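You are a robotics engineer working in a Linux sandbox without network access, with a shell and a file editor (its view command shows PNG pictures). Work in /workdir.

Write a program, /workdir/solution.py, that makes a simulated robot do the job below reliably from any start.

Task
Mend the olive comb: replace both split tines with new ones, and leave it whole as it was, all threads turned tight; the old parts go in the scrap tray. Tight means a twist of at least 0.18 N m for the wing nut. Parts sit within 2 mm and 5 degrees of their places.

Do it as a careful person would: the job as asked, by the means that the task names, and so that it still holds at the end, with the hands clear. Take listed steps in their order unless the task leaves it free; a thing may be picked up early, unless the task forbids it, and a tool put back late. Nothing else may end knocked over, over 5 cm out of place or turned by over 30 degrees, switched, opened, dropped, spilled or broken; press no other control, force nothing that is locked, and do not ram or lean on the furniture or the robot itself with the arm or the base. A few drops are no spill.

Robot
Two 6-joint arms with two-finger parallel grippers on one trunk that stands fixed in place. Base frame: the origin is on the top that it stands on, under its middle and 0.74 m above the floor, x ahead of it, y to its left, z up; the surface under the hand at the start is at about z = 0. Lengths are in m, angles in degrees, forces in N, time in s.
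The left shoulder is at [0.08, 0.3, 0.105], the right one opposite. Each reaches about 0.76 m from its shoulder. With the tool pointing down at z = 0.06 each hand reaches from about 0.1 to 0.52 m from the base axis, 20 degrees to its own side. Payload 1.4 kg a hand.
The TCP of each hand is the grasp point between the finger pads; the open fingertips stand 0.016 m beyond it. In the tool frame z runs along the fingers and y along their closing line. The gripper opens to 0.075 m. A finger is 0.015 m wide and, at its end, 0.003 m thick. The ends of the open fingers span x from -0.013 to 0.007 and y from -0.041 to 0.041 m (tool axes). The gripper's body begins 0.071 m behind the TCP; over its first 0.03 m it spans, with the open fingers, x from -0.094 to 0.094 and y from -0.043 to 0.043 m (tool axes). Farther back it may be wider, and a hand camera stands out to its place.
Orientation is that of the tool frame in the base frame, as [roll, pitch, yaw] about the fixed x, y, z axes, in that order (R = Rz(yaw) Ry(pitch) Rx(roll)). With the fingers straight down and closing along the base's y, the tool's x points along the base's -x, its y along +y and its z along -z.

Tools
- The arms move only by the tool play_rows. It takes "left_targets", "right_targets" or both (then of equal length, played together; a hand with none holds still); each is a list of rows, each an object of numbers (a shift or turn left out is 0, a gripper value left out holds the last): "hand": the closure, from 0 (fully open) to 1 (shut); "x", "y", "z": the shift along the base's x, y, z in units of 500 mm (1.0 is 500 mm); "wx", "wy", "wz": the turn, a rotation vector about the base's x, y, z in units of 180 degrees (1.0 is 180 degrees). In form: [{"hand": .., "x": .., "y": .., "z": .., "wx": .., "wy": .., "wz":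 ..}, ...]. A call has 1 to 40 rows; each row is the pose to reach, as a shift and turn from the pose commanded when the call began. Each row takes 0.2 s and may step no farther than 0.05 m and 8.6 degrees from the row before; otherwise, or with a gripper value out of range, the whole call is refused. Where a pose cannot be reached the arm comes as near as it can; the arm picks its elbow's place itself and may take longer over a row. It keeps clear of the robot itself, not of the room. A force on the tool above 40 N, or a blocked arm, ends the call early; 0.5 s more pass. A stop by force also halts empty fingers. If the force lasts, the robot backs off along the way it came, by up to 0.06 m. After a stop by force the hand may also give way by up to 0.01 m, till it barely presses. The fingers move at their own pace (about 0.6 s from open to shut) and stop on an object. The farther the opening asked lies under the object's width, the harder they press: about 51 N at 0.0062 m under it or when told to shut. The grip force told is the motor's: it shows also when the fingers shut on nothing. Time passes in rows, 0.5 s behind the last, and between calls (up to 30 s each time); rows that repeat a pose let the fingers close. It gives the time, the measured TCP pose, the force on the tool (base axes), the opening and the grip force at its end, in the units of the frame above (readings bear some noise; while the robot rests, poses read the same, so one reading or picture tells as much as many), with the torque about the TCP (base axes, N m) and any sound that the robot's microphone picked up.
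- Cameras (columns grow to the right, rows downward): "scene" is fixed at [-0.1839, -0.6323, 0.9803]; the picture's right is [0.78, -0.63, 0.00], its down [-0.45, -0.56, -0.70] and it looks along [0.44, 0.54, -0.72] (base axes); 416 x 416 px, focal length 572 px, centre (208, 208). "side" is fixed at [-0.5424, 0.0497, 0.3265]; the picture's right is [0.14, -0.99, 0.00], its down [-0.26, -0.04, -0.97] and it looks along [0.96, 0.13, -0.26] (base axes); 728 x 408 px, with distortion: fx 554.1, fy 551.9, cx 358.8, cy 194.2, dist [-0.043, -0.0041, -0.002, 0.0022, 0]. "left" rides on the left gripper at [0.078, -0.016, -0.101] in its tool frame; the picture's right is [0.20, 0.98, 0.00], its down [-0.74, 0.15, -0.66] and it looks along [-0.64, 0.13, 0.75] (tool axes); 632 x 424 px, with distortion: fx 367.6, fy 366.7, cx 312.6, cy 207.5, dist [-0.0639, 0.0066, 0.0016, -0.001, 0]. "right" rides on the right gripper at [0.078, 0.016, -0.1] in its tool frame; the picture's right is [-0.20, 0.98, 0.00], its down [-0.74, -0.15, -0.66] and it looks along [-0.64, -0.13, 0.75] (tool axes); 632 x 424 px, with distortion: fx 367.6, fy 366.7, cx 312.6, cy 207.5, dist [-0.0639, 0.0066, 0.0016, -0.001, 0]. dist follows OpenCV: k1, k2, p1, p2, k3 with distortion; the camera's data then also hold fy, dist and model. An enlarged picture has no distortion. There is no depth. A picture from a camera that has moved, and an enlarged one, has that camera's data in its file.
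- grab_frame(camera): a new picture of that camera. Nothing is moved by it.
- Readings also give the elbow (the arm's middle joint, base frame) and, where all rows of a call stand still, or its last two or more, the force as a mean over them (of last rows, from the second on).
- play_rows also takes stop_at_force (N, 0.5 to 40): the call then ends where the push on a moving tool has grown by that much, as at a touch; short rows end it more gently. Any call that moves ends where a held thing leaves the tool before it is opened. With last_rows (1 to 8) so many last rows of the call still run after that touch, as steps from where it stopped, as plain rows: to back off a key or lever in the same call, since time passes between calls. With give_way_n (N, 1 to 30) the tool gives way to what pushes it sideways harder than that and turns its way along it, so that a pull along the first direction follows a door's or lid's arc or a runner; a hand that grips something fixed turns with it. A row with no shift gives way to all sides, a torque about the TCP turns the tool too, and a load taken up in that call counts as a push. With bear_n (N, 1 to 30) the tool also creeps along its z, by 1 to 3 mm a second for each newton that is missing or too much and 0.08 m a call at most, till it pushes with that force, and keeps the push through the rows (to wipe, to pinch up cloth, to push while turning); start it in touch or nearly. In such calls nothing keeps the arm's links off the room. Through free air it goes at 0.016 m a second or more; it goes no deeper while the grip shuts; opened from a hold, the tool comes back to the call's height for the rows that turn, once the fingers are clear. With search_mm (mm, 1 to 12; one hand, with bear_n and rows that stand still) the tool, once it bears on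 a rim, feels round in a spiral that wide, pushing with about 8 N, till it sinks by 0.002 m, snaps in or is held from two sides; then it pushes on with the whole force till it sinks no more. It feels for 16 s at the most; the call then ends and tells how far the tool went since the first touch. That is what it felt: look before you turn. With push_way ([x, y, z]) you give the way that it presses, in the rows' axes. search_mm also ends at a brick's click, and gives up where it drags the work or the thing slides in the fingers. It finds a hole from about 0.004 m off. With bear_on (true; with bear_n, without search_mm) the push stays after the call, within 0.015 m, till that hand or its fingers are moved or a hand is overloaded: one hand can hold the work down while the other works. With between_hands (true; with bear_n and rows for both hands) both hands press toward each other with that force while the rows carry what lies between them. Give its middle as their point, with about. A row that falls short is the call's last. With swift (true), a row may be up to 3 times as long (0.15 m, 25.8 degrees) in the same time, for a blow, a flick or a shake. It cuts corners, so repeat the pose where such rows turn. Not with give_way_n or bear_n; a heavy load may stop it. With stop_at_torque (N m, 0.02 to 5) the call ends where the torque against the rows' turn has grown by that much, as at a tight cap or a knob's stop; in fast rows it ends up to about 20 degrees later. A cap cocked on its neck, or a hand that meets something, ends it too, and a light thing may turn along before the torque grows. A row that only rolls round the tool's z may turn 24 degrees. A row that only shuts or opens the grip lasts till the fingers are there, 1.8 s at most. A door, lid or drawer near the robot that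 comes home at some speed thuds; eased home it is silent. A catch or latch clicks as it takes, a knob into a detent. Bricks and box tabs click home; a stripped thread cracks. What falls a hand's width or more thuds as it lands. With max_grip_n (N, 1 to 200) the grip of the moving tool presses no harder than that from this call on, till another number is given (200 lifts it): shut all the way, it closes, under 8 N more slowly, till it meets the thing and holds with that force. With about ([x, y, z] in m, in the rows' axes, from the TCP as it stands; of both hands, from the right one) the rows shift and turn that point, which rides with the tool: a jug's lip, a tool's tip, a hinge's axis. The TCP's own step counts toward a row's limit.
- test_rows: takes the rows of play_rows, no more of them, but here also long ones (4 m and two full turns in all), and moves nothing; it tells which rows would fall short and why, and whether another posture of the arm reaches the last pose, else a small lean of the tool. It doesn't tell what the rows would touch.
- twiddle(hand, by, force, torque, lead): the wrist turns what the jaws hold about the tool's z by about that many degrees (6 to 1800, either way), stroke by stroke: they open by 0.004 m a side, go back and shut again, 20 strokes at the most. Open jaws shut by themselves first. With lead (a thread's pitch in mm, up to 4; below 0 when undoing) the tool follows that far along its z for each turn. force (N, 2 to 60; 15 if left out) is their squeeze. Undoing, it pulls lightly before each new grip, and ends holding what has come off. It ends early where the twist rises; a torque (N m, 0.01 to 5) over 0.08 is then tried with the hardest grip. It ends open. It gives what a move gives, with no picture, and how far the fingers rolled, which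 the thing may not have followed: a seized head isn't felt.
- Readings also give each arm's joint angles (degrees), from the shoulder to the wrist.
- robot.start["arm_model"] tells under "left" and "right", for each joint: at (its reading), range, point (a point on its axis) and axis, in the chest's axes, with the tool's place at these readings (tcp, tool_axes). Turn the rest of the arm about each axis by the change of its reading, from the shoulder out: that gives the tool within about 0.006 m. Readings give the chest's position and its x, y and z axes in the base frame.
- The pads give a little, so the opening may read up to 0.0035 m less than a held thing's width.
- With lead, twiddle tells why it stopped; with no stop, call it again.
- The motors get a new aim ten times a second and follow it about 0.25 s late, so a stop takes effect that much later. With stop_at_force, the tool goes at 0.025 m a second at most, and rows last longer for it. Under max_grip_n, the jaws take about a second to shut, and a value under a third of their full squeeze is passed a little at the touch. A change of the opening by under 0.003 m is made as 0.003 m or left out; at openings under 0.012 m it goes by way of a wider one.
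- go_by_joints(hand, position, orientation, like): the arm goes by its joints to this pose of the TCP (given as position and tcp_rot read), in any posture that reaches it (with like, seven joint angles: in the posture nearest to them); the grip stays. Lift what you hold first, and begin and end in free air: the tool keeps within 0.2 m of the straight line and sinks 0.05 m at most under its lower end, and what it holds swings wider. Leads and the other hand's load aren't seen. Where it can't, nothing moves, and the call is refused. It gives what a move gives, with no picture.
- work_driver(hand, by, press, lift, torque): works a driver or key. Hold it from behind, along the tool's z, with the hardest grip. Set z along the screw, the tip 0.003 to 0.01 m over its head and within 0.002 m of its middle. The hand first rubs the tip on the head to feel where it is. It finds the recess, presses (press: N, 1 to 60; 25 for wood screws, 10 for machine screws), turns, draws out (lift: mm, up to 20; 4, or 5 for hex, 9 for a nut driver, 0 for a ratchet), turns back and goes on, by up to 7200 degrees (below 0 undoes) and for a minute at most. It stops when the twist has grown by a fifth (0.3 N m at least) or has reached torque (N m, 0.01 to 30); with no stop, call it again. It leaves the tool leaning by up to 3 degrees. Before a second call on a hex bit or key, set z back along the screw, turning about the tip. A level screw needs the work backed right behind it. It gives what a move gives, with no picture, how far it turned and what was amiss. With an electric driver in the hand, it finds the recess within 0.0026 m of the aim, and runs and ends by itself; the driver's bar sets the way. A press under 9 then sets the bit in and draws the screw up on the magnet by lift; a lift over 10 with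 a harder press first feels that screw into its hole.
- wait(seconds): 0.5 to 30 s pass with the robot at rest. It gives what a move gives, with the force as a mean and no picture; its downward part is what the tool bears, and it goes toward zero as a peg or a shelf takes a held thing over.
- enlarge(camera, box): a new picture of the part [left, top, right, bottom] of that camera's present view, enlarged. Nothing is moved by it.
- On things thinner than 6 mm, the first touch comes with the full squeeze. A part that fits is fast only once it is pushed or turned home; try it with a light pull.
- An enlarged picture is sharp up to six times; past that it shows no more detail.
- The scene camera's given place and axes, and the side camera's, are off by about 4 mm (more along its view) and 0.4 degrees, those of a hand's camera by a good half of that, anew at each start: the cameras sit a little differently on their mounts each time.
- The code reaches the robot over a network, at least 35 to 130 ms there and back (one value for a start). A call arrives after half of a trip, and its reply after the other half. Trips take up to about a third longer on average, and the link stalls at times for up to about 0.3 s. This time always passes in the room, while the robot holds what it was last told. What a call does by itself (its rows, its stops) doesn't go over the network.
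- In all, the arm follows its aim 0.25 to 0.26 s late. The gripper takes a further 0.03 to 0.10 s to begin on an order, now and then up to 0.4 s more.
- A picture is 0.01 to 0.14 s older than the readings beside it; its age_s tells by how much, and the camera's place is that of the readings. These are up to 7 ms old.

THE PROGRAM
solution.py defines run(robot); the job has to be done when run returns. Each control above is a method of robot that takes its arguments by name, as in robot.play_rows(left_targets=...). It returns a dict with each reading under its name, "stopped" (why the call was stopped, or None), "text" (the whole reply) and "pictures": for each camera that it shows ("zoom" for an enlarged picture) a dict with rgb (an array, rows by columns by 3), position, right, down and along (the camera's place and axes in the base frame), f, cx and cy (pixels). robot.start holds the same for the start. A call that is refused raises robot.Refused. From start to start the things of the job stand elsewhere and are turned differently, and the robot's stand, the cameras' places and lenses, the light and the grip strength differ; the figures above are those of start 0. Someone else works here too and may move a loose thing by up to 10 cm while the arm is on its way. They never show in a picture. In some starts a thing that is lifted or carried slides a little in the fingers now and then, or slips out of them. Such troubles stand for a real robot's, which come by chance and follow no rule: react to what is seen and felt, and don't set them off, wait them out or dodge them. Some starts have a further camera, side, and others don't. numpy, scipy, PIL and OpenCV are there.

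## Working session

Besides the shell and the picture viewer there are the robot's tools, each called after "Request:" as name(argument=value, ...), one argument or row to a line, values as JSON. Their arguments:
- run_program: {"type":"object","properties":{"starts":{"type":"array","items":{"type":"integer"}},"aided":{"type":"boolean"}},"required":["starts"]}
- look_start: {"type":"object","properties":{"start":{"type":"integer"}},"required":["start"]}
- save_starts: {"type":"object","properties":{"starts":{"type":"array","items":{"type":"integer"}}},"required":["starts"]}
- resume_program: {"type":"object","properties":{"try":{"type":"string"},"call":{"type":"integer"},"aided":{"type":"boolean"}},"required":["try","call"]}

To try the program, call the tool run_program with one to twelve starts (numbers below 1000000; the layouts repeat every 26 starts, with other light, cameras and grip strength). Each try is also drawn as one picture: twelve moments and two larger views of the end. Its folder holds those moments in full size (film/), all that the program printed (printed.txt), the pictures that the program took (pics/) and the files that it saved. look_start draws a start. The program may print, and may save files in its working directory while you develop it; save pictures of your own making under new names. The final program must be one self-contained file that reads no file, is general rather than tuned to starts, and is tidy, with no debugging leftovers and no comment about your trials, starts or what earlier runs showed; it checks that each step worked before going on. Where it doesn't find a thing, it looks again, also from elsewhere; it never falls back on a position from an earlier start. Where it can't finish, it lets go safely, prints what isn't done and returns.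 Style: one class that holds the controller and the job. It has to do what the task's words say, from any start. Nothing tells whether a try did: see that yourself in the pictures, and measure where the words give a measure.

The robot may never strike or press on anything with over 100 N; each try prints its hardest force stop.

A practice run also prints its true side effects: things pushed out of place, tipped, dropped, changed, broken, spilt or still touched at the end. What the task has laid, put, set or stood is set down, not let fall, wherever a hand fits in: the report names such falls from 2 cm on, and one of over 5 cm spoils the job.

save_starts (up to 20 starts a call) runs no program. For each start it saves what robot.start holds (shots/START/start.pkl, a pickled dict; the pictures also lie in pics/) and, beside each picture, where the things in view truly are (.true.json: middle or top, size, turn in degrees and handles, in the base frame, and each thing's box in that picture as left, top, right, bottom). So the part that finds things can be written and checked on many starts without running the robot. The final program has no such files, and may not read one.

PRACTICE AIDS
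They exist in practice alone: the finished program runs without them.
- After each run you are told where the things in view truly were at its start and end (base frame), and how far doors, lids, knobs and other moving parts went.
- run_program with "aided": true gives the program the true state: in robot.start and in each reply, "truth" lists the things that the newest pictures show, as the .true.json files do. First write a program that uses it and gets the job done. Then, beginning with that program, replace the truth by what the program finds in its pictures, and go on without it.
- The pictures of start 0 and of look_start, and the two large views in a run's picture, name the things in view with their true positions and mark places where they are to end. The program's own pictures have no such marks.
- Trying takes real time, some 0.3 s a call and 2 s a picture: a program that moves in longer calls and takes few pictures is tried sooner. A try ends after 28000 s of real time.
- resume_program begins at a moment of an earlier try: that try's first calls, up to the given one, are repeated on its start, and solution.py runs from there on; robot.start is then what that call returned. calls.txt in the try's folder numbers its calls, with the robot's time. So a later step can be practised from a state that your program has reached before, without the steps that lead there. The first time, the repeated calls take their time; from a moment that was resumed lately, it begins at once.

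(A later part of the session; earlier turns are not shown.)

```bash
cd /workdir && cat src/d_robot.py
```

```text
# --------------------------------------------------------------------------------- the robot

NUTS = ("first nut", "second nut")
SPARES = ("first spare", "second spare")
NUT_NIP, NUT_OPENING, NUT_LIFT = 9, 23, 27
HOLD_DOWN = 20  # N on a nut that is being tightened, so that the comb does not turn with it
DIRECTIONS = np.arange(-180, 180, 6.0)
# For each kind of part: the turns that leave it looking the same, the ways to hold it, the
# opening to come with, and the width at which the fingers then shut on it.
HANDLING = {
    "tine": Record(turns=spin("z", np.arange(0, 360, 15.0)), opening=20, widths=(5, 13.5),
                   grips=[grip_pose(*grip) for grip in (
                       (66, 10), (66, 20), (66, 0), (64, 30), (66, -15), (58, 40), (43, 40),
                       (52, 50), (43, 50), (43, 60), (43, -52))]),
    "split": Record(turns=spin("z", np.arange(0, 360, 15.0)), opening=20, widths=(5, 13.5),
                    grips=[grip_pose(*grip) for grip in (
                        (60, 52), (43, 50), (62, 40), (64, 28), (66, 12), (43, 70), (43, 90))]),
    "nut": Record(turns=spin("z", np.array([0, 180])), opening=NUT_OPENING, widths=(13.5, 18),
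                  grips=[grip_pose(NUT_NIP, tilt) for tilt in (0, 8, 15, 22, 30)]),
    "bar": Record(turns=spin("z", np.array([0, 180])), opening=48, widths=(30, 36),
                  grips=[grip_pose(7, tilt) for tilt in (0, 8, 15, -10, -20)]),
}


class CombMender:
    """Keeps a model of the things on the table, and mends the comb with it.

    A thing's place is given in the frame of its parent: another thing, a hand, or None for the
    table. Its place is None while it has not been found. Steps raise RuntimeError when they fail.
    """

    def __init__(self, robot):
        self.robot, self.state = robot, robot.start
        self.lenses, self.whites = dict(robot.start["pictures"]), {}
        self.rng = np.random.default_rng(0)
        self.arms = {}
        for hand in SIDES:
            mount = inv(self.reading(hand)) @ camera_pose(self.lenses[hand])
            self.arms[hand] = Record(offsets=np.zeros(6), base=BASES[hand], given_mount=mount,
                                     mount=mount, aim=self.reading(hand), aim_known=False,
                                     lead=np.zeros(6), calibrated=False, parked=False)
        self.free_space = np.vstack([self.arm_spheres(hand) for hand in SIDES])
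        parts = [("leaflet", "leaflet", None, None), ("comb", "body", None, None),
                 ("block", "block", None, None), ("tray", "tray", None, None),
                 ("bar", "bar", "comb", move(z=BAR_SEAT))]
        parts += [(name, "nut", "comb", move(x, 0, NUT_SEAT)) for name, x in zip(NUTS, STUD_PLACES)]
        parts += [(name, "tine", "block", move(x, 0, SPARE_SEAT))
                  for name, x in zip(SPARES, SPARE_PLACES)]
        parts += [(f"tine {number}", "tine", "comb", move(x, 0, TINE_SEAT))
                  for number, x in enumerate(TINE_PLACES, 1)]
        self.things = {name: Record(kind=kind, parent=parent, place=place, seats={parent: place},
                                    rest=LYING if kind == "tine" else EYE)
                       for name, kind, parent, place in parts}
        self.orange, self.split, self.lost = {}, {}, {}
        self.home, self.leaflet_doubt = None, 20

    # ---- the model

    def reading(self, hand):
        pose = move(*np.array(self.state[hand + "_position"]) * 1000)
        pose[:3, :3] = Rotation.from_euler("xyz", self.state[hand + "_tcp_rot"], True).as_matrix()
        return pose

    def joints(self, hand):
        return inverse(BASES[hand], self.reading(hand)) + self.arms[hand].offsets

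    def posture(self, hand, poses):
        return inverse(self.arms[hand].base, poses)

    def tool(self, hand, joints):
        return forward(self.arms[hand].base, joints)

    def room(self, hand, joints):
        return joint_room(joints - self.arms[hand].offsets)

    def reach(self, hand, poses):
        return self.room(hand, self.posture(hand, poses))

    def opening(self, hand):
        return self.state[hand + "_gripper_width"] * 1000

    def pose(self, name):
        """Where a thing or a hand's tool is."""
        if name is None:
            return EYE
        if name in SIDES:
            return self.tool(name, self.joints(name))
        return self.pose(self.things[name].parent) @ self.things[name].place

    def level(self, name):
        """A standing thing's pose without the small lean and height that the arm's errors lend it."""
        root = self.things[self.root(name)]
        return flatten(root.place @ inv(root.rest)) @ root.rest @ inv(root.place) @ self.pose(name)

    def attach(self, name, parent, pose):
        self.things[name].parent, self.things[name].place = parent, inv(self.pose(parent)) @ pose

    def children(self, name):
        return [child for child, thing in self.things.items() if thing.parent == name]

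    def family(self, name):
        return [name] + [part for child in self.children(name) for part in self.family(child)]

    def root(self, name):
        parent = None if name in SIDES else self.things[name].parent
        return name if parent is None else self.root(parent)

    def shape(self, name):
        return SHAPES[self.things[name].kind]

    def known(self):
        """The things that stand somewhere known and are not in a hand."""
        return [name for name in self.things if self.root(name) not in SIDES
                and self.things[self.root(name)].place is not None]

    def corners(self, name):
        points = np.vstack([solid.starts for solid in self.shape(name).solids])
        return apply(self.pose(name), points)

    def spheres(self, hand, joints, opening, loaded=True):
        """Middles and radii of spheres on the arm, with the hand and its load last."""
        last = [hand_spheres(hand, round(opening))]
        for name in self.children(hand) if loaded else ():
            last.append(moved(self.things[name].place, self.shape(name).spheres))
        groups = LINK_SPHERES + [np.vstack(last)]
        points = [apply(frame, group[:, :3])
                  for frame, group in zip(link_frames(self.arms[hand].base, joints), groups)]
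        return np.concatenate(points, -2), np.concatenate([group[:, 3] for group in groups])

    def arm_spheres(self, hand):
        return np.column_stack(self.spheres(hand, self.joints(hand), self.opening(hand), False))

    # ---- planning

    def walls(self):
        """Directions and distances of the nearest walls there may be behind and beside the leaflet."""
        angles = np.array([72, 90, 108, -15, 15, 165, 195])
        ways = spin("z", yaw_of(self.pose("leaflet")) + angles)[:, :3, 0].T
        margins = np.where(np.abs(angles - 90) < 45, 20, 150)
        limits = [(self.free_space[:, :3] @ ways + self.free_space[:, 3:]).max(0) + margins]
        for name in set(self.children(None)) & set(self.known()):
            limits.append((self.corners(name) @ ways).max(0) + (25 if name == "leaflet" else 110))
        return ways, np.max(limits, 0)

    def gaps(self, points, radii, skip=()):
        """For each set of spheres, its least distance from the things, the pole and the walls."""
        known, spheres = self.known(), numbered(points, radii)
        least = np.full(len(points), float(FAR))
        lower_gaps(least, spheres, FIXTURES)
        for root in set(self.children(None)) & set(known):
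            origin, local = inv(self.pose(root)), moved(inv(self.pose(root)), spheres)
            local[:, 3] += self.leaflet_doubt if root == "leaflet" else 0
            if self.children(root):
                local = local[near_boxes(local, np.vstack([self.shape(root).boxes, LOAD_SPACE]))]
            for name in set(self.family(root)) - set(skip):
                lower_gaps(least, moved(inv(origin @ self.pose(name)), local), self.shape(name).boxes)
        if "leaflet" in known:
            ways, limits = self.walls()
            large = radii > 8
            room = limits - points[:, large] @ ways - radii[large, None]
            least = np.minimum(least, room.min((1, 2), initial=FAR))
        return least

    def clearance(self, hand, joints, opening, skip=(), loaded=True):
        """For each posture, the arm's least distance from anything."""
        points, radii = self.spheres(hand, joints, opening, loaded)
        base, wrist = len(LINK_SPHERES[0]), sum(map(len, LINK_SPHERES[:4]))
        least = self.gaps(points[:, base:], radii[base:], skip)
        unknown = {"comb", "block"} - set(self.known())
        heights = points[:, wrist:, 2] - radii[wrist:] - (110 if unknown else -2)
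        least = np.min([least, heights.min(1), own_gaps(hand, joints)], 0)
        for other in SIDES:
            if other != hand and self.arms[other].parked:
                boxes = np.insert(self.arm_spheres(other), [3, 3, 3], 0, 1)
                lower_gaps(least, numbered(points[:, radii > 2], radii[radii > 2] + 20),
                           boxes[boxes[:, 6] > 8])
        return least

    def choose(self, hand, poses, costs, lift, opening, shut=None, skip=(), need=1.5, margin=0):
        """Index and cost of the best tool pose that the hand can reach from lift above it."""
        heights = np.linspace(0, lift, int(lift / 30) + 2) if lift else np.zeros(1)
        joints = self.posture(hand, move(z=heights)[:, None] @ poses)
        room = self.room(hand, joints).min(0)
        costs = np.where(room > 1.5 + margin, costs + 20 / (np.abs(room) + 3), np.inf)
        order, best = np.argsort(costs)[:np.isfinite(costs).sum()], (None, np.inf)
        for rank, chunk in enumerate(np.split(order[:1500], [12, 24, 48, 96, 200, 400, 700, 1100])):
            if not len(chunk) or costs[chunk[0]] + 1 + rank ** 2 / 3 > best[1]:
                break
            gaps = self.clearance(hand, joints[:, chunk].reshape(-1, 6), opening, skip, False)
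            gaps = gaps.reshape(len(heights), -1).min(0)
            totals = np.where(gaps > need, costs[chunk] + 12 / (np.abs(gaps) + 1), np.inf)
            if shut and totals.min() < best[1]:
                totals[self.clearance(hand, joints[0, chunk], shut, skip, False) < need - 1] = np.inf
            if totals.min() < best[1]:
                best = chunk[totals.argmin()], totals.min()
        return best

    def route(self, hand, goal, opening):
        """Postures to pass through on a free way to goal."""
        start = self.joints(hand)
        nodes = ends = np.array([start, goal])
        at_ends = self.clearance(hand, ends, opening)

        def free(joints):
            away = joint_distance(joints[:, None], ends)
            need = np.minimum((at_ends - 1.5 + away * wide / 175).min(1), wide)
            return self.clearance(hand, joints, opening) > need

        @lru_cache(None)
        def linked(i, j):
            return free(joint_line(nodes[i], nodes[j], 10)).all()

        for count, wide in ((0, 14), (150, 14), (300, 11), (500, 8)):
            linked.cache_clear()
            if count:
                between = start + self.rng.uniform(-0.3, 1.3, (count, 1)).clip(0, 1) * (goal - start)
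                size = self.rng.uniform(0.1, 1, (count, 1))
                shifts = size * self.rng.normal([0, 0, 70], [70, 70, 50], (count, 3))
                tries = self.posture(hand, move(*shifts.T) @ self.tool(hand, between))
                tries += size ** 2 * self.rng.normal(0, [8, 5, 5, 12, 8, 25], (count, 6))
                tries = tries.clip(LOWEST + 6, HIGHEST - 6)
                tries = tries[self.room(hand, tries) > 2]
                nodes = np.vstack([nodes, tries[free(tries)]])
            path = shortest_path(joint_distance(nodes[:, None], nodes) ** 1.6 + 200, linked)
            if path:
                return nodes[path]
        raise RuntimeError(f"no free way for the {hand} arm")

    # ---- moving

    def send(self, hand, aims, openings=None):
        """Command the tool, a row for each pose as the motors would read it."""
        arm = self.arms[hand]
        self.restore_aim(hand)
        openings = np.broadcast_to(np.nan if openings is None else openings, len(aims))
        for first in range(0, len(aims), 40):
            chunk = aims[first:first + 40]
            steps = difference(arm.aim, chunk) / [500, 500, 500, 180, 180, 180]
            rows = [dict(zip(("x", "y", "z", "wx", "wy", "wz"), step.tolist())) for step in steps]
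            for row, opening in zip(rows, openings[first:]):
                if np.isfinite(opening):
                    row["hand"] = float(1 - opening / WIDEST)
            strides = difference(np.concatenate([[arm.aim], chunk[:-1]]), chunk)
            swift = bool(norm(strides[:, :3], axis=1).max() > 48
                         or norm(strides[:, 3:], axis=1).max() > 8.4)
            self.state = self.robot.play_rows(**{hand + "_targets": rows}, swift=swift)
            arm.aim, arm.parked = chunk[-1], False
            if self.state["stopped"] or "out of reach" in self.state["text"]:
                arm.aim, arm.aim_known = self.reading(hand), False
                if self.state["stopped"] or len(aims) > 1:
                    raise RuntimeError(f"the {hand} arm fell short: {self.state['stopped']}")

    def command(self, hand, joints, openings=None):
        motors = (joints - self.arms[hand].offsets).clip(LOWEST, HIGHEST)
        self.send(hand, forward(BASES[hand], motors), openings)

    def play(self, hand, way, openings=None, press=0.0, trim=0.0):
        """Move through postures, leading each joint by its lag and by what it takes to press."""
        arm, leads = self.arms[hand], []
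        for change in np.diff(way, axis=0, prepend=[self.joints(hand)]):
            arm.lead = np.clip(arm.lead + 2 * change, -LAG, LAG)
            leads.append(arm.lead)
        self.command(hand, way + leads + np.reshape(press, (-1, 1)) * strain(way) + trim, openings)

    def follow(self, hand, poses, openings=None, press=0.0, trim=0.0):
        self.play(hand, self.posture(hand, np.asarray(poses)), openings, press, trim)

    def restore_aim(self, hand):
        """Make the robot's commanded pose known again, by commanding the one it stands in."""
        arm = self.arms[hand]
        if not arm.aim_known:
            arm.aim, arm.aim_known = self.reading(hand), True
            self.state = self.robot.go_by_joints(
                hand=hand, position=list(self.state[hand + "_position"]),
                orientation=list(self.state[hand + "_tcp_rot"]),
                like=list(self.state[hand + "_joint angles"]))

    def back_off(self, hand):
        """Draw the hand away from anything that it may be touching."""
        steps = np.stack(grid([0, -1, 1], [0, -1, 1], [0, 1]), -1)
        shifts = move(*(12 * steps.T / norm(steps, axis=1).clip(1)))
        way = [self.joints(hand)]
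        while len(way) < 8:
            tries = self.posture(hand, shifts @ self.tool(hand, way[-1]))
            gaps = self.clearance(hand, tries, self.opening(hand))
            if gaps[0] > -3:
                break
            way.append(tries[(gaps + 10 * self.room(hand, tries).clip(max=0)).argmax()])
        if len(way) > 1:
            self.note("back off", len(way), gaps.max())  # DEV
            self.play(hand, np.array(way[1:]))

    def travel(self, hand, pose, opening=None):
        self.back_off(hand)
        nodes = self.route(hand, self.posture(hand, pose), max(opening or 0, self.opening(hand)))
        way = [joint_line(a, b, 55) for a, b in zip(nodes, nodes[1:])]
        self.play(hand, np.vstack(way), opening)

    def slide(self, hand, pose, step=20, trim=0.0):
        self.follow(hand, line(self.pose(hand), pose, step), trim=trim)

    def grip(self, hand, opening):
        self.send(hand, self.arms[hand].aim[None], opening)

    def nudge(self, hand, pose):
        """Shift the command by what the joints lack to reach pose."""
        aim, goal = inverse(BASES[hand], self.arms[hand].aim), self.posture(hand, pose)
        lead = aim - inverse(BASES[hand], self.reading(hand))
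        self.command(hand, goal + lead.clip(-1.5, 1.5)[None])

    def settle(self, hand, pose, tolerance):
        for _ in range(4):
            if is_near(self.pose(hand), pose, tolerance, 1):
                break
            self.nudge(hand, pose)

    def rise(self, hand):
        """Draw the hand straight up, clear of the things on the table, as far as it reaches."""
        poses = move(z=np.arange(0, 135 - self.pose(hand)[2, 3], 8)) @ self.pose(hand)
        reached = np.cumprod(self.reach(hand, poses) > -2).sum()
        if reached > 1:
            self.slide(hand, poses[reached - 1], 12)

    def park(self, hand, swing=None):
        """Fold the arm up, away from the work or else turned outward by about swing."""
        swings, reaches = grid(np.arange(-60, 91, 10), [215, 250, 285, 320])
        poses = (move(*BASES[hand][:2]) @ spin("z", swings * SIDES[hand]) @ move(reaches)
                 @ spin("z", 180) @ grip_pose(165, 15))
        costs = np.abs(swings - (30 if swing is None else swing)) / 20 + reaches / 50
        for name in {"comb", "block", "tray"} & set(self.known()) if swing is None else ():
            costs += 25 * np.exp(-norm(poses[:, :2, 3] - self.pose(name)[:2, 3], axis=1) / 150)
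        index, _ = self.choose(hand, poses, costs, 0, WIDEST, need=5)
        if index is not None and not is_near(self.pose(hand), poses[index], 20, 10):
            self.travel(hand, poses[index])
        self.arms[hand].parked = True

    def take_up(self, hand):
        """Get the other arm out of the way and this one ready for fine work."""
        for other in SIDES:
            if other != hand and not self.arms[other].parked:
                self.park(other)
        if not self.arms[hand].calibrated:
            self.calibrate(hand)
```

```bash
cd /workdir && cat src/e_sight.py
```

```text
    # ---- seeing

    def look(self, camera, middle=None, radius=0):
        """A view from a camera, enlarged on the ball of this radius round middle if one is given."""
        lens = self.lenses[camera]
        size = np.array(lens["rgb"].shape[1::-1])
        centre = half = size / 2
        if middle is not None:
            pose = self.pose(camera) @ self.arms[camera].mount if camera in SIDES else camera_pose(lens)
            seen = apply(inv(pose), middle)
            scale = lens["f"] / max(seen[2], 30)
            half = half * np.clip(radius * scale / half[1], 1 / 6, 1)
            centre = np.clip(seen[:2] * scale + [lens["cx"], lens["cy"]], half, size - half)
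        box = np.rint(np.r_[centre - half, centre + half]).astype(int).tolist()
        picture = self.robot.enlarge(camera=camera, box=box)["pictures"]["zoom"]
        view = make_view(picture, camera_pose(picture), self.whites.get(camera))
        view.camera, view.cover, self.whites[camera] = camera, [], view.white
        if camera in SIDES:
            arm = self.arms[camera]
            view.pose = self.pose(camera) @ arm.mount
            view.cover = [(hand_cover(self.opening(camera)), inv(arm.mount))]
        hide(view, np.vstack([POLE] + [self.arm_spheres(hand) for hand in SIDES if hand != camera]))
        self.keep(view)  # DEV
        return view

    def look_at(self, camera, name, pose=None):
        points = np.vstack([self.corners(part) for part in self.family(name)])
        if pose is not None:
            points = apply(pose @ inv(self.pose(name)), points)
        middle = (points.min(0) + points.max(0)) / 2
        return self.look(camera, middle, 1.1 * norm(points - middle, axis=1).max() + 12)

    def match(self, view, name, prior, cov, coarse=False):
        """Fit a thing with all that it carries to a view; the pose found is in the base frame."""
        to_camera, family, origin = inv(view.pose), self.family(name), inv(self.pose(name))
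        model = [(self.shape(part).solids, origin @ self.pose(part)) for part in family]
        around = self.known() + self.children(view.camera)
        others = [(self.shape(other).solids, to_camera @ self.pose(other)) for other in around
                  if other not in family and other != "tray"]
        sight, prior = (view, model, others + view.cover), to_camera @ prior
        start = search(sight, prior, cov, self.rng) if coarse else None
        found = fit([sight], prior, cov, start, (20, 10, 5, 3))
        self.note("match", view.camera, name, "q %.2f n %d" % (found.quality, found.count), to_vector(inv(prior) @ found.pose).round(1), coarse)  # DEV
        found.seen, found.pose = found.pose, view.pose @ found.pose
        found.good = found.quality > 0.48 and found.count >= 25
        return found

    def match_standing(self, view, name, prior, shift, turn, coarse=False):
        """Fit a thing that rests on the table, within about shift and turn of the prior."""
        cov = spread((shift, shift, 0.5), (0.3, 0.3, turn), inv(self.things[name].rest))
        if view.camera in SIDES:
            errors = (1.5, 0.6) if self.arms[view.camera].calibrated else (6, 2.5)
            cov = cov + spread(*errors, inv(prior) @ self.pose(view.camera))
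        return self.match(view, name, prior, cov, coarse)

    def spot(self, view, name):
        """Search a whole view for a thing that rests on the table."""
        thing, matches = self.things[name], []
        before, thing.place = thing.place, thing.rest
        points = np.vstack([moved(self.pose(part), self.shape(part).probes)
                            for part in self.family(name)])
        thing.place = None

        def allowed(places):
            x, y, yaw = places.T
            good = (x > -80) & (np.hypot(x, y) < 1000)
            if name == "leaflet":
                return good & (y * np.cos(yaw * RAD) > (x + 100) * np.sin(yaw * RAD))
            return good & (self.gaps(np.c_[x, y, 0 * x + 10][:, None], np.zeros(1)) > 0)

        least = points[:, 4].clip(0).sum() * {"leaflet": 0.35, "tray": 0.5}.get(name, 0.2)
        for merit, place in locate(view, points, allowed, self.rng, 3):
            self.note("spot", view.camera, name, "%.2f" % (merit / points[:, 4].clip(0).sum()), place.round())  # DEV
            if merit > least:
                least = max(least, 0.75 * merit)
                thing.place = planar(*place) @ thing.rest
                close = view if view.camera in SIDES else self.look_at(view.camera, name)
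                matches.append(self.match_standing(close, name, thing.place, 6, 4))
        thing.place = before
        enough = 0 if thing.kind in ("nut", "tine", "split") else 80
        return [found for found in matches if found.good and found.count > enough]

    def find(self, *names):
        """Find things anywhere on the table, swinging the arms aside and about as need be."""
        missing = list(names)
        for swing in (None, 50, 15, -25, 80, -55):
            for hand in SIDES if swing is not None else ():
                self.park(hand, swing)
            for camera in sorted(self.lenses, key=lambda camera: camera in SIDES):
                view = self.look(camera)
                for name in list(missing):
                    matches = self.spot(view, name)
                    if matches:
                        self.things[name].place = best_of(matches).pose
                        self.things[name].place = self.level(name)
                        missing.remove(name)
                if not missing:
                    return
        raise RuntimeError(f"cannot find the {' or the '.join(missing)}")

    def see(self, hand, name):
        """Correct a resting thing's place by the hand's camera; gives the view if it is in it."""
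        prior = self.level(name)
        view = self.look_at(hand, name)
        found = self.match_standing(view, name, prior, 4, 3)
        if found.count < 50:
            return None
        if found.quality < 0.64:
            found = best_of([found, self.match_standing(view, name, prior, 15, 12, True)])
        if found.quality < 0.58:
            found = best_of([found] + self.spot(self.look(hand), name))
        if not found.good:
            self.lose(name)
        self.things[name].place = found.pose
        return view

    def lose(self, name):
        self.lost[name] = self.pose(name)
        raise RuntimeError(f"the {name} is not where it was")

    def see_held(self, hand):
        """Measure how the part in the hand sits in the fingers; tells whether it could be made out."""
        name, = self.children(hand)
        view, pose = self.look_at(hand, name), self.pose(name)
        nip, is_nut = inv(self.things[name].place) @ NIP, self.things[name].kind == "nut"
        cov = spread((1.5, 0.5, 1.5), (1.5, 2, 6 if is_nut else 1), nip)
        found = self.match(view, name, pose, cov)
        if found.quality < 0.62:
            turns = (-24, -12, 12, 24) if is_nut else ()
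            slipped = cov + spread((5, 0, 5), (0, 10, 0), nip)
            found = best_of([found, self.match(view, name, pose, slipped, True)]
                            + [self.match(view, name, pose @ spin("z", turn), cov) for turn in turns])
        if found.good:
            self.attach(name, hand, found.pose)
        return found.good

    def nut_on_stud(self, view, name):
        """Measure the direction of a nut's wings and its height; tells whether it is there."""
        pose, cov = self.pose(name), spread((0.3, 0.3, 1), (0.3, 0.3, 10))
        found = self.match(view, name, pose, cov)
        if found.quality < 0.6:
            found = best_of([self.match(view, name, pose @ spin("z", yaw), cov)
                             for yaw in range(0, 180, 20)])
        if found.good:
            old, new = self.things[name].place, inv(self.pose("comb")) @ found.pose
            height = np.clip(0.7 * old[2, 3] + 0.3 * new[2, 3], NUT_SEAT - 1, STUD_TOP)
            self.things[name].place = move(old[0, 3], 0, height) @ spin("z", yaw_of(new))
            self.note("height %.2f seen %.2f" % (old[2, 3], new[2, 3]))  # DEV
        return found.good

    def sits(self, hand, name):
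        """Whether a part is seen in its place on the comb or the block."""
        self.see(hand, self.root(name))
        pose = self.pose(name)
        found = self.match(self.look_at(hand, name), name, pose, spread((0.5, 0.5, 3), (1.5, 1.5, 0.5)))
        return found.good and is_near(pose, found.pose, 2.5, 5)

    def seek(self, hand, name):
        """Find a part that has gone astray: where it was to sit, near where it was last, or anywhere."""
        thing, (x, y) = self.things[name], self.lost[name][:2, 3]
        for parent, place in thing.seats.items():
            if parent not in (None, "tray") and norm((self.pose(parent) @ place)[:2, 3] - (x, y)) < 40:
                thing.parent, thing.place = parent, place
                view = self.inspect(hand, parent)
                if thing.kind == "nut" and self.nut_on_stud(view, name) or self.sits(hand, name):
                    return
        thing.parent, thing.place, postures = None, None, []
        for size in (50, 90, 90, 140):
            area = np.c_[border(size, size)[::3] + (x, y), np.zeros(10)]
            self.travel(hand, self.viewpoint(hand, area, WIDEST, postures), WIDEST)
            postures.append(self.joints(hand))
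            matches = self.spot(self.look(hand), name)
            if matches:
                thing.place = best_of(matches).pose
                break
        else:
            self.find(name)
        self.inspect(hand, name)

    def weigh_tines(self, view):
        """Add to each tine in the comb how orange its visible points look."""
        parts = [(self.shape(part).solids, inv(view.pose) @ self.pose(part))
                 for part in self.family("comb")] + view.cover
        orange = colour_maps(view, 1.5)[ORANGE]
        for name in self.children("comb"):
            if self.things[name].kind == "tine":
                seen = apply(inv(view.pose) @ self.pose(name), beads((0, 0, 35), (0, 0, 80), 0, 12)[:, :3])
                pixels = project(view, seen)
                reach, _, _ = cast(parts, rays_of(view, pixels))
                shown = ((np.abs(reach - norm(seen, axis=1)) < 12) & (pixels > 0).all(1)
                         & (pixels < view.size - 1).all(1))
                self.orange.setdefault(name, []).extend(sample_at(orange, pixels[None])[0][shown])

    def viewpoint(self, hand, points, opening, avoid=()):
        """A free tool pose from which the hand's camera sees points, unlike the postures to avoid."""
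        mount, lens = self.arms[hand].mount, self.lenses[hand]
        best = max(220, 0.7 * norm(np.ptp(points, axis=0)))
        heading, slope, away, roll, above, aside = self.rng.uniform(
            [0, 20, best - 30, -45, 0, -22], [360, 75, best + 320, 45, 22, 22], (25000, 6)).T
        poses = (move(*points.mean(0)) @ spin("z", heading) @ spin("x", -90 - slope) @ move(z=-away)
                 @ spin("z", roll) @ spin("x", -above) @ spin("y", aside) @ inv(mount))
        joints = self.posture(hand, poses)
        good = (self.room(hand, joints) > 2) & (poses[:, 2, 3] > 120)
        poses, joints = poses[good], joints[good]
        seen = apply(inv(poses @ mount), points).reshape(-1, 3)
        cover = [(hand_cover(opening), inv(mount))]
        cover += [(self.shape(name).solids, inv(mount) @ self.things[name].place)
                  for name in self.children(hand)]
        covered = cast(cover, seen / norm(seen, axis=1)[:, None])[1] > 0
        outside = (np.abs(seen[:, :2]) * lens["f"] > seen[:, 2:] * [290, 185]).any(1)
        costs = (25 * (covered | outside).reshape(-1, len(points)).mean(1)
                 + joint_distance(joints, self.joints(hand)) / 100 + np.abs(away[good] - best) / 35)
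        if len(avoid):
            unlike = norm((joints[:, None] - avoid) * [1, 1, 1, 1, 1.5, 0.6], axis=2).min(1)
            costs = costs - np.minimum(unlike, 70) / 8
        index, _ = self.choose(hand, poses, costs, 0, WIDEST, need=22)
        if index is None:
            raise RuntimeError(f"the {hand} camera cannot be brought to look")
        return poses[index]

    def landmarks(self, name):
        """A few points spread over a thing and what it carries."""
        points = np.vstack([self.corners(part) for part in self.family(name)])
        chosen = [points[0]]
        while len(chosen) < 12:
            chosen.append(points[norm(points[:, None] - chosen, axis=2).min(1).argmax()])
        return np.array(chosen)

    def inspect(self, hand, name):
        """Go and look at a resting thing."""
        self.travel(hand, self.viewpoint(hand, self.landmarks(name), self.opening(hand)))
        return self.see(hand, name) or self.lose(name)

    def calibrate(self, hand):
        """Find how the camera sits on the hand, and the joints' offsets, from views of the comb."""
        arm, fingers, views = self.arms[hand], [], []
        given = inv(arm.given_mount), spread((2.3, 2.3, 4.5), 0.25, arm.given_mount)
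        for opening in (75, 45, 20, 60, 30) * 3:
            postures = [view.joints for view in views]
            self.travel(hand, self.viewpoint(hand, self.landmarks("comb"), opening, postures), opening)
            if len(fingers) < 4:
                close = self.look(hand, apply(self.pose(hand), [-5, 0, 5]), 42)
                fingers.append((close, [(finger_solids(self.opening(hand)), EYE)], ()))
                seat = fit(fingers, *given, reaches=(40, 25, 15, 8, 5, 3))
                self.note("fingers q %.2f" % seat.quality, to_vector(seat.pose @ arm.given_mount).round(2))  # DEV
                arm.mount = inv(seat.pose)
            view = self.look(hand)
            found = self.match_standing(view, "comb", self.level("comb"), 6, 3, True)
            if not views or found.quality < 0.62:
                found = best_of([found] + self.spot(view, "comb"))
            if not found.good:
                self.find("comb")
                continue
            found = self.match(view, "comb", found.pose, spread(10, 5))
            found.joints, self.things["comb"].place = self.joints(hand) - arm.offsets, found.pose
            self.weigh_tines(view)
            views.append(found)
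            while not self.solve_offsets(hand, views, seat) and len(views) > 1:
                del views[0]
            if len(views) == 5:
                arm.calibrated = True
                return
        raise RuntimeError(f"cannot calibrate the {hand} arm")

    def solve_offsets(self, hand, views, seat):
        """Fit the offsets and the camera's seat to the views; tells whether they agree."""
        arm, anchor = self.arms[hand], flatten(self.pose("comb"))
        joints = np.array([view.joints for view in views])
        seen = np.array([view.seen for view in views])
        play = [spread(0.7, 0.25, inv(view.seen) @ seat.pose) for view in views]
        weights = inv(np.linalg.cholesky([view.cov + cov for view, cov in zip(views, play)]))
        usual = np.array([0.5, 0.6, 0.7, 2.5, 1.5, 2.7, 1.5, 100, 100, 100])

        def unpack(x):
            base = true_base(hand, x[:6]) + [0, 0, x[6]]
            return x[:6], base, anchor @ planar(*x[7:10]), inv(seat.pose @ from_vector(x[10:]))

        def misses(x):
            offsets, base, comb, mount = unpack(x)
            errors = to_vector(inv(forward(base, joints + offsets) @ mount @ seen) @ comb)
            return np.r_[(weights @ errors[..., None]).ravel(), x[:10] / usual,
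                         np.linalg.solve(np.linalg.cholesky(seat.cov), x[10:])]

        solved = least_squares(misses, np.zeros(16), loss="soft_l1", f_scale=2)
        self.note("offsets", len(views), solved.x[:7].round(2), "cost %.1f" % solved.cost, np.abs(solved.fun).max().round(1))  # DEV
        arm.offsets, arm.base, self.things["comb"].place, arm.mount = unpack(solved.x)
        return np.abs(solved.fun).max() < 7
```

```bash
cd /workdir && sed -n 1,420p src/f_job.py
```

```text
    # ---- carrying

    def table_outline(self):
        """The part of the table that is sure to be there: what lies between the things on it."""
        marks = [self.corners(name)[:, :2] for name in ("comb", "block", "tray")]
        marks += [apply(self.pose("leaflet"), [(-210, -97, 0), (210, -97, 0)])[:, :2],
                  [(0, 0), (60, 300), (60, -300)]]
        return Delaunay(np.vstack(marks))

    def table_spots(self, name):
        """Poses and costs for laying a part on a free bit of table, near the comb."""
        table, comb = self.table_outline(), self.pose("comb")[:2, 3]
        x, y, yaw = self.rng.uniform([80, comb[1] - 400, -180], [520, comb[1] + 400, 180], (1500, 3)).T
        poses = planar(x, y, yaw) @ self.things[name].rest
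        rim = self.shape(name).spheres
        rim = rim[::len(rim) // 40 + 1]
        points = apply(poses, rim[:, :3])
        inside = np.all([table.find_simplex(points[..., :2] + shift) >= 0
                         for shift in ((20, 0), (-20, 0), (0, 20), (0, -20))], (0, 2))
        gaps = self.gaps(points, rim[:, 3] + 30, [name]) + 30
        good = inside & (gaps > 25)
        costs = norm(poses[:, :2, 3] - comb, axis=1) / 150 + (60 - gaps) / 8
        return poses[good], costs[good]

    def tray_spots(self):
        """Poses and costs for a tine that lies in the tray, or slants with its peg on the floor."""
        x, y, yaw, slant, roll = self.rng.uniform([-35, -50, 0, 0, 0], [35, 50, 360, 60, 360],
                                                  (150000, 5)).T
        poses = planar(x, y, yaw) @ spin("y", 90 - slant) @ move(z=-40) @ spin("z", roll)
        spheres = np.array([(0, 0, 3, 4), (0, 0, 16, 8.5), (0, 0, 90, 2.5)])
        points = apply(poses, spheres[:, :3])
        poses[:, 2, 3] += TRAY_FLOOR + 2 - (points[..., 2] - spheres[:, 3]).min(1)
        fallen = points[:, 0] + 85 * spin("z", yaw)[:, :3, 0]
        spare = ([54, 69] - np.abs(np.hstack([points, fallen[:, None]])[..., :2])).min((1, 2))
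        good = (spare > 3) & (np.abs(poses[:, 2, 1]) < 0.55)
        costs = (slant / 20) ** 2 + 15 / (np.abs(spare) + 1) + 4 * np.abs(poses[:, 2, 1])
        poses, costs = flatten(self.pose("tray")) @ poses[good], costs[good]
        kept = np.zeros(len(poses), bool)
        for hand in SIDES:
            for grip in HANDLING["split"].grips:
                kept[np.flatnonzero(self.reach(hand, poses @ grip) > 3)[:900]] = True
        return poses[kept], costs[kept]

    def comb_spots(self, name, x, z):
        """Poses and costs for a part in its place; a tine is best seen from beside the row."""
        turns = HANDLING[self.things[name].kind].turns
        costs = np.clip(5 - 8 * np.abs(turns[:, 1, 0]), 0, 5) * (self.things[name].kind == "tine")
        return flatten(self.pose("comb")) @ move(x, 0, z) @ turns, costs

    def lift_for(self, name, base, grip):
        """How far above its place on base a part is brought or taken away."""
        if base in (None, "tray"):
            return 45
        over_tine = TINE_LENGTH + 17 - (grip @ NIP)[2, 3]
        return {"bar": 84, "nut": NUT_LIFT}.get(self.things[name].kind, over_tine)

    def plan_carry(self, name, base, spots, hands=SIDES, grips=None, margin=0):
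        """The hand and grip with which a part can be both taken and put on one of the spots."""
        thing = self.things[name]
        handling, best = HANDLING[thing.kind], Record(cost=np.inf)
        terms = handling.opening, np.mean(handling.widths), [name], 1.5, margin + 1
        starts = self.level(name) @ handling.turns
        for hand in hands:
            for rank, grip in enumerate(grips or handling.grips):
                cost = rank * 0.3 + (0 if self.arms[hand].calibrated else 5)
                takes = starts @ grip
                askew = np.where(np.abs(takes[:, 2, 1]) < 0.15, 0, np.inf)
                lifts = [self.lift_for(name, parent, grip) for parent in (thing.parent, base)]
                index, more = self.choose(hand, takes, askew, lifts[0], *terms)
                if cost + more < best.cost:
                    cost += more
                    if spots:
                        cost += self.choose(hand, spots[0] @ grip, spots[1], lifts[1], *terms)[1]
                    if cost < best.cost:
                        best = Record(cost=cost, hand=hand, turn=handling.turns[index], grip=grip)
                        best.rank = rank  # DEV
        return best if np.isfinite(best.cost) else None

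    def approach(self, hand, base, place, lift, opening=None):
        """Bring the tool, or the part that it holds, over its place on base, by sight."""
        in_view = bool(base)
        for turn in range(5):
            target = self.tool_for(hand, self.pose(base) @ place)
            above = move(z=lift) @ target
            if self.reach(hand, np.array([target, above])).min() < -0.5:
                break
            if turn and is_near(self.pose(hand), above, 6, 4):
                return target
            self.travel(hand, above, opening)
            if self.children(hand):
                self.see_held(hand)
            if in_view and not self.see(hand, self.root(base)):
                in_view = False
                self.inspect(hand, self.root(base))
        raise RuntimeError(f"the {hand} hand cannot get into place")

    def grips(self, hand, name):
        """Shut the fingers; tells whether they stop at the width of this part."""
        self.grip(hand, 0)
        least, most = HANDLING[self.things[name].kind].widths
        self.note("closed on", name, self.opening(hand))  # DEV
        return least < self.opening(hand) < most

    def close_on(self, hand, name):
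        if not self.grips(hand, name):
            raise RuntimeError(f"the fingers do not hold the {name}")

    def pick(self, name, base, spots, hands=SIDES, grips=None):
        """Take a part so that it can go on one of spots(); gives the hand that holds it."""
        thing = self.things[name]
        if thing.parent in SIDES:
            return thing.parent

        def planner(margin):
            return self.plan_carry(name, base, spots(), hands, grips, margin)

        plan = planner(0)
        if not plan and base and (thing.parent is None or base == "tray"):
            plan = self.relay(name, planner)
        plan = plan or self.arrange(planner)
        if not plan:
            raise RuntimeError(f"no way to carry the {name}")
        hand, lift = plan.hand, self.lift_for(name, thing.parent, plan.grip)
        self.note("pick", name, hand, "cost %.1f rank %d" % (plan.cost, plan.rank))  # DEV
        self.take_up(hand)
        target = self.approach(hand, name, plan.turn @ plan.grip, lift, HANDLING[thing.kind].opening)
        self.slide(hand, target)
        self.settle(hand, target, 1)
        self.close_on(hand, name)
        self.attach(name, hand, self.pose(name) @ plan.turn)
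        self.slide(hand, move(z=lift) @ target, 14)
        self.close_on(hand, name)
        return hand

    def relay(self, name, planner):
        """Lay a part on the table where planner(margin) has a plan for it, and give that plan."""
        thing, (poses, costs) = self.things[name], self.table_spots(name)
        before = thing.parent, thing.place
        for pose in poses[np.argsort(costs)[:60]]:
            thing.parent, thing.place = None, pose
            onward, (thing.parent, thing.place) = planner(3), before
            turns = HANDLING[thing.kind].turns
            spots = pose @ turns, np.where(np.abs((pose @ turns)[:, 2, 1]) < 0.15, 0, np.inf)
            if onward and self.plan_carry(name, None, spots):
                self.note("relay", name)  # DEV
                self.lay_down(self.pick(name, None, lambda: spots), None, spots)
                return planner(0)
        return None

    def bring(self, hand, base, spots):
        """Bring the part held over the best of the spots; gives that spot's place on base."""
        name, = self.children(hand)
        thing, grip = self.things[name], inv(self.things[name].place)
        lift = self.lift_for(name, base, grip)
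        index, _ = self.choose(hand, spots[0] @ grip, spots[1], lift, HANDLING[thing.kind].opening,
                               self.opening(hand), need=0.3, margin=-1)
        if index is None:
            raise RuntimeError(f"no way to put the {name} in place")
        self.note("put", name, "lean %.0f" % lean_of(spots[0][index]), "cost %.1f" % spots[1][index])  # DEV
        place = thing.seats[base] = inv(self.level(base) if base else EYE) @ spots[0][index]
        self.approach(hand, base, place, lift)
        self.close_on(hand, name)
        return place

    def tool_for(self, hand, pose):
        """The tool's pose with the part that it holds, or else itself, at pose."""
        for name in self.children(hand):
            return pose @ inv(self.things[name].place)
        return pose

    def release(self, hand, base, place):
        name, = self.children(hand)
        lift = self.lift_for(name, base, inv(self.things[name].place))
        way = self.posture(hand, line(self.pose(hand), move(z=lift) @ self.pose(hand)))
        self.play(hand, self.joints(hand)[None])
        self.grip(hand, HANDLING[self.things[name].kind].opening)
        self.things[name].parent, self.things[name].place = base, place
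        self.play(hand, way)

    def lay_down(self, hand, base, spots):
        place = self.bring(hand, base, spots)
        self.slide(hand, move(z=-2.5) @ self.tool_for(hand, self.pose(base) @ place), 12)
        self.release(hand, base, place)

    def hover(self, hand, place, tolerance):
        """Bring the part held to rest at a place over the comb, true to the picture.

        It comes from above each time, so that the joints' play is taken up for the way on down.
        Gives the trim of the joints' commands that makes up for their friction there.
        """
        name, = self.children(hand)
        ends = np.outer([-60, 60], [name == "bar", 0, 0])
        trim = np.zeros(6)
        for turn in range(10):
            target = self.tool_for(hand, self.pose("comb") @ place)
            poses = move(z=np.array([8, 5, 2.5, 0.8, 0])) @ target
            way = self.posture(hand, np.vstack([line(self.pose(hand), poses[0], 12), poses]))
            self.play(hand, way, trim=trim)
            if self.pose(hand)[2, 3] > target[2, 3] + 8:
                raise RuntimeError(f"the {name} is held up on its way down")
            trim = (trim + 0.6 * (way[-1] - self.joints(hand))).clip(-0.7, 0.7)
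            if turn % 3 == 0:
                self.see_held(hand)
            self.see(hand, "comb") or self.lose("comb")
            miss = apply(inv(self.pose("comb")) @ self.pose(name), ends) - apply(place, ends)
            self.note("hover", miss.round(1).ravel()[:6 if name == "bar" else 3])  # DEV
            if norm(miss * [1, 1, 0.15], axis=1).max() < tolerance * (1 + turn / 10):
                break
        return trim + 0.4 * (way[-1] - self.joints(hand))

    def sinks(self, hand, height, trim):
        """Go straight down to a height; gives how far above it the hand stays."""
        goal = move(z=height - self.pose(hand)[2, 3]) @ self.pose(hand)
        self.slide(hand, goal, 4, trim)
        self.note("sinks", difference(self.pose(hand), goal).round(1), self.state[hand + "_ft_force"])  # DEV
        return self.pose(hand)[2, 3] - height

    def plug_in(self, hand, place):
        """Lower the peg of the tine held into its hole; tells whether it went home."""
        name, = self.children(hand)
        bias = np.zeros(3)
        for attempt in range(6):
            aside = bias + np.r_[self.rng.normal(0, 0.3 * max(attempt - 1, 0), 2), PEG + 4.5]
            trim = self.hover(hand, move(*aside) @ place, 0.5)
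            home = self.tool_for(hand, self.pose("comb") @ move(*bias) @ place)[2, 3]
            if self.sinks(hand, home + 6.5, trim) < 3 and self.sinks(hand, home - 3, trim) < 6:
                return True
            # A peg that stands on the rim shows how far off its range from the camera was judged.
            self.see_held(hand)
            self.see(hand, "comb")
            foot, eye = ((inv(self.pose("comb")) @ pose)[:3, 3]
                         for pose in (self.pose(name), self.pose(hand) @ self.arms[hand].mount))
            above = foot[2] - place[2, 3] - PEG
            if abs(above) < 3.5:
                bias = (foot - eye) * above / (foot - eye)[2]
            self.note("bias", (foot - place[:3, 3]).round(1), bias.round(1))  # DEV
        return False

    def slip_on(self, hand, place):
        """Lower the bar over the tines, wiggling it while it stands on the studs; as plug_in."""
        trim = self.hover(hand, move(z=52) @ place, 1.2)
        seat = self.pose("comb") @ place
        home, studs = self.tool_for(hand, seat)[2, 3], STUD_TOP - BAR_SEAT
        beats = np.arange(25) * np.pi / 12
        for _ in range(8):
            if self.sinks(hand, home + studs - 9, trim) < 4.5 and self.sinks(hand, home + 5, trim) < 6:
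                self.sinks(hand, home - 3, trim)
                self.see_held(hand)
                ends = apply(inv(seat) @ self.pose("bar"), np.outer(STUD_PLACES, [1, 0, 0]))
                self.note("ends", ends[:, 2])  # DEV
                if ends[:, 2].max() < studs - 6:
                    return True
            waves = np.sin(np.outer([2, 3, 4], beats) + self.rng.uniform(0, 7, (3, 1)))
            shakes = planar(*waves * np.abs(np.sin(beats / 2)) ** 0.5 * [[3], [3], [2.2]])
            way = self.tool_for(hand, move(z=studs - 2) @ seat @ shakes)
            self.follow(hand, way, press=3)
            self.note("wiggled", self.pose(hand)[2, 3] - home)  # DEV
        return False

    # ---- turning nuts

    def stroke_merits(self, hand, name, x, tilt):
        """For each middle direction of a half turn, the least room that the hand has in it."""
        heights = np.array([[NUT_SEAT], [STUD_TOP], [NUT_SEAT + NUT_LIFT]])
        stud = flatten(self.pose("comb")) @ move(x)
        poses = move(*stud[:2, 3], heights) @ spin("z", DIRECTIONS) @ grip_pose(NUT_NIP, tilt)
        joints, skip = self.posture(hand, poses), [name, "bar", "comb"]
        pressing = joints[0] - self.arms[hand].offsets + HOLD_DOWN * strain(hand, joints[0])
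        turning = np.min([self.room(hand, joints).min(0) - 1.5, joint_room(pressing) + 4,
                          own_gaps(hand, pressing) + 8], 0).clip(max=8)
        ends, some = turning.copy(), turning > 0
        if some.sum() > len(DIRECTIONS) / 2:
            ends[some], lifted, shut = (
                self.clearance(hand, joints[level, some], opening, skip, False) - 1.5
                for level, opening in ((0, NUT_OPENING), (2, NUT_OPENING), (0, 16)))
            turning[some] = np.min([turning[some], lifted, shut], 0)
        return np.min([np.roll(turning, k) for k in range(-16, 17)]
                      + [np.roll(ends, k) for k in (-16, -14, 14, 16)], 0)

    def plan_strokes(self, name, x, least=0):
        """The hand, the tilt and the middle direction for half turns of a nut on the stud at x."""
        best = None
        for hand in SIDES:
            for tilt in (0, 6, 12, 18, 24, 32):
                merits = self.stroke_merits(hand, name, x, tilt)
                index = (merits + 0.1 * (np.roll(merits, 1) + np.roll(merits, -1))).argmax()
                worth = merits[index] - tilt / 12 + 2 * self.arms[hand].calibrated
                if merits[index] > least and (not best or worth > best.worth):
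                    best = Record(hand=hand, tilt=tilt, middle=DIRECTIONS[index], worth=worth,
                                  least=merits[index], grip=grip_pose(NUT_NIP, tilt))
        return best

    def prepare_strokes(self, name, x):
        plan = self.arrange(lambda margin: self.plan_strokes(name, x, margin))
        if not plan:
            raise RuntimeError(f"no room to turn the {name}")
        self.note("strokes", name, plan.hand, plan.tilt, plan.middle, "least %.1f" % plan.least)  # DEV
        self.take_up(plan.hand)
        return plan

    def stroke_start(self, name, plan, way):
        """The tool's pose on a nut for a stroke this way (1 undoes), and the angle it can turn."""
        pose = self.pose(name)
        ahead = wrap(way * (yaw_of(pose) - plan.middle) + 18, 180) - 18
        ahead = max(ahead, -96)
        start = pose @ spin("z", plan.middle + way * ahead - yaw_of(pose))
        return start @ plan.grip, way * (96 - ahead)

    def grip_nut(self, name, plan, way):
        """Look at a nut on its stud and grip it; gives the tool's pose and the stroke's angle."""
        hand = plan.hand
        for _ in range(5):
            target, _ = self.stroke_start(name, plan, way)
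            lifts = move(z=np.array([NUT_LIFT, 45, 65]))
            if not is_near(self.pose(hand), lifts[0] @ target, 45, 25):
                reached = self.reach(hand, lifts @ target) > 2
                self.travel(hand, lifts[max(reached.sum() - 1, 0)] @ target, NUT_OPENING)
            elif not is_near(self.pose(hand), lifts[0] @ target, 7, 14):
                self.travel(hand, lifts[0] @ target, NUT_OPENING)
            if not self.nut_on_stud(self.see(hand, "comb") or self.lose("comb"), name):
                self.lose(name)
            target, angle = self.stroke_start(name, plan, way)
            if is_near(self.pose(hand), lifts[0] @ target, 7, 14):
                break
        else:
            raise RuntimeError(f"cannot get over the {name}")
        way_down = np.vstack([line(self.pose(hand), move(z=20) @ target, 20, 16)[-2:],
                              line(move(z=20) @ target, target, 20)])
        self.follow(hand, way_down, NUT_OPENING)
        self.settle(hand, target, 1.6)
        self.close_on(hand, name)
        return target, angle

    def screw(self, name, angles):
        """The motions that take a nut along its thread by these angles."""
        axis = self.pose(name)
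        return axis @ move(z=angles * PITCH / 360) @ spin("z", angles) @ inv(axis)

    def turn(self, hand, name, start, angle, back=None):
        """Turn a gripped nut, pressing lightly so that the comb stays; gives the tool's end pose.

        With an angle for back, the hand then lets go, rises and turns by that for the next stroke.
        """
        motions = self.screw(name, eased(abs(angle) / 15) * angle)
        way = np.vstack([motions, motions[-1:]]) @ start
        press, openings, end = [4] * len(motions) + [0], [0] * len(way), way[-1]
        if back is not None:
            away = self.way_back(name, end, back)
            way, press = np.vstack([way, away]), press + [0] * len(away)
            openings += [NUT_OPENING] * len(away)
        self.follow(hand, way, openings, press)
        self.attach(name, "comb", motions[-1] @ self.pose(name))
        return end

    def way_back(self, name, end, angle):
        """Poses that open the hand on a nut, rise over its wings and turn there by the angle."""
        top = move(z=NUT_LIFT) @ end
        back = self.screw(name, angle * eased(abs(angle) / 23)) @ top
        return np.vstack([[end, end], line(end, top, NUT_LIFT), back])

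    def comes_off(self, hand, name, pose):
        """Pull lightly at a gripped nut. If it comes away it stays in the hand, else it is lowered."""
        place = self.things[name].place
        self.attach(name, hand, self.pose(name))
        free = False
        try:
            self.slide(hand, move(z=11) @ pose, 6)
            comb = self.match(self.look_at(hand, "comb"), "comb", self.level("comb"),
                              spread((4, 4, 5), (1.5, 1.5, 3)), True)
            free = comb.good and (inv(comb.pose) @ self.pose(name))[2, 3] > STUD_TOP + 3
            self.note("pull", name, "%.1f -> %.1f" % (place[2, 3], (inv(comb.pose) @ self.pose(name))[2, 3]))  # DEV
        finally:
            self.things[name].seats["comb"] = place
            if not free:
                self.things[name].parent, self.things[name].place = "comb", place
        if not free:
            self.slide(hand, pose, 6)
        return free

    def tighten(self, hand, name, start, angle):
        """Turn a gripped nut in short steps, pressing the comb down; tells whether it got tight."""
        self.follow(hand, np.array([start] * 3), press=HOLD_DOWN * eased(2))
        turned, strained, tight = 0, [], False
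        while turned > angle and not tight:
            twist = self.state[hand + "_ft_torque"][2]
            step = max(-16 if twist < 0.15 else -6, angle - turned)
            way = self.screw(name, turned + np.array([0.5, 1]) * step) @ start
            self.follow(hand, way, press=HOLD_DOWN)
            turned, twist = turned + step, self.state[hand + "_ft_torque"][2]
            strained = strained + [twist] if twist > 0.2 else []
            self.twists = getattr(self, "twists", []) + ["%.0f:%.2f" % (-turned, twist)]  # DEV
            tight = twist > 0.36 or len(strained) > 7
        self.note("tighten", name, "z %.1f" % self.things[name].place[2, 3], *self.twists); self.twists = []  # DEV
        motion = self.screw(name, turned)
        end = self.screw(name, turned + (4 if strained else 0)) @ start
        self.follow(hand, np.array([end] * 3), press=np.linspace(HOLD_DOWN, 0, 3))
        self.attach(name, "comb", motion @ self.pose(name))
        self.follow(hand, self.way_back(name, end, 0 if tight else 180), NUT_OPENING)
        if tight and np.mean(strained[-3:]) < 0.26:
            raise RuntimeError(f"the comb turns with the {name}")
        return tight

    def still_fits(self, name, plan):
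        merits = self.stroke_merits(plan.hand, name, self.things[name].place[0, 3], plan.tilt)
        return merits[DIRECTIONS == plan.middle][0] > -1

    def undo(self, name):
        """Turn a nut off its stud; it ends in the hand."""
        plan = None
        for _ in range(20):
            if not plan or not self.still_fits(name, plan):
                plan = self.prepare_strokes(name, self.things[name].place[0, 3])
            start, angle = self.grip_nut(name, plan, 1)
            height = self.things[name].place[2, 3] + angle * PITCH / 360
            if height < THREAD_END - 0.9:
                self.turn(plan.hand, name, start, angle, -180)
                continue
            end = self.turn(plan.hand, name, start, angle)
            if self.comes_off(plan.hand, name, end):
```

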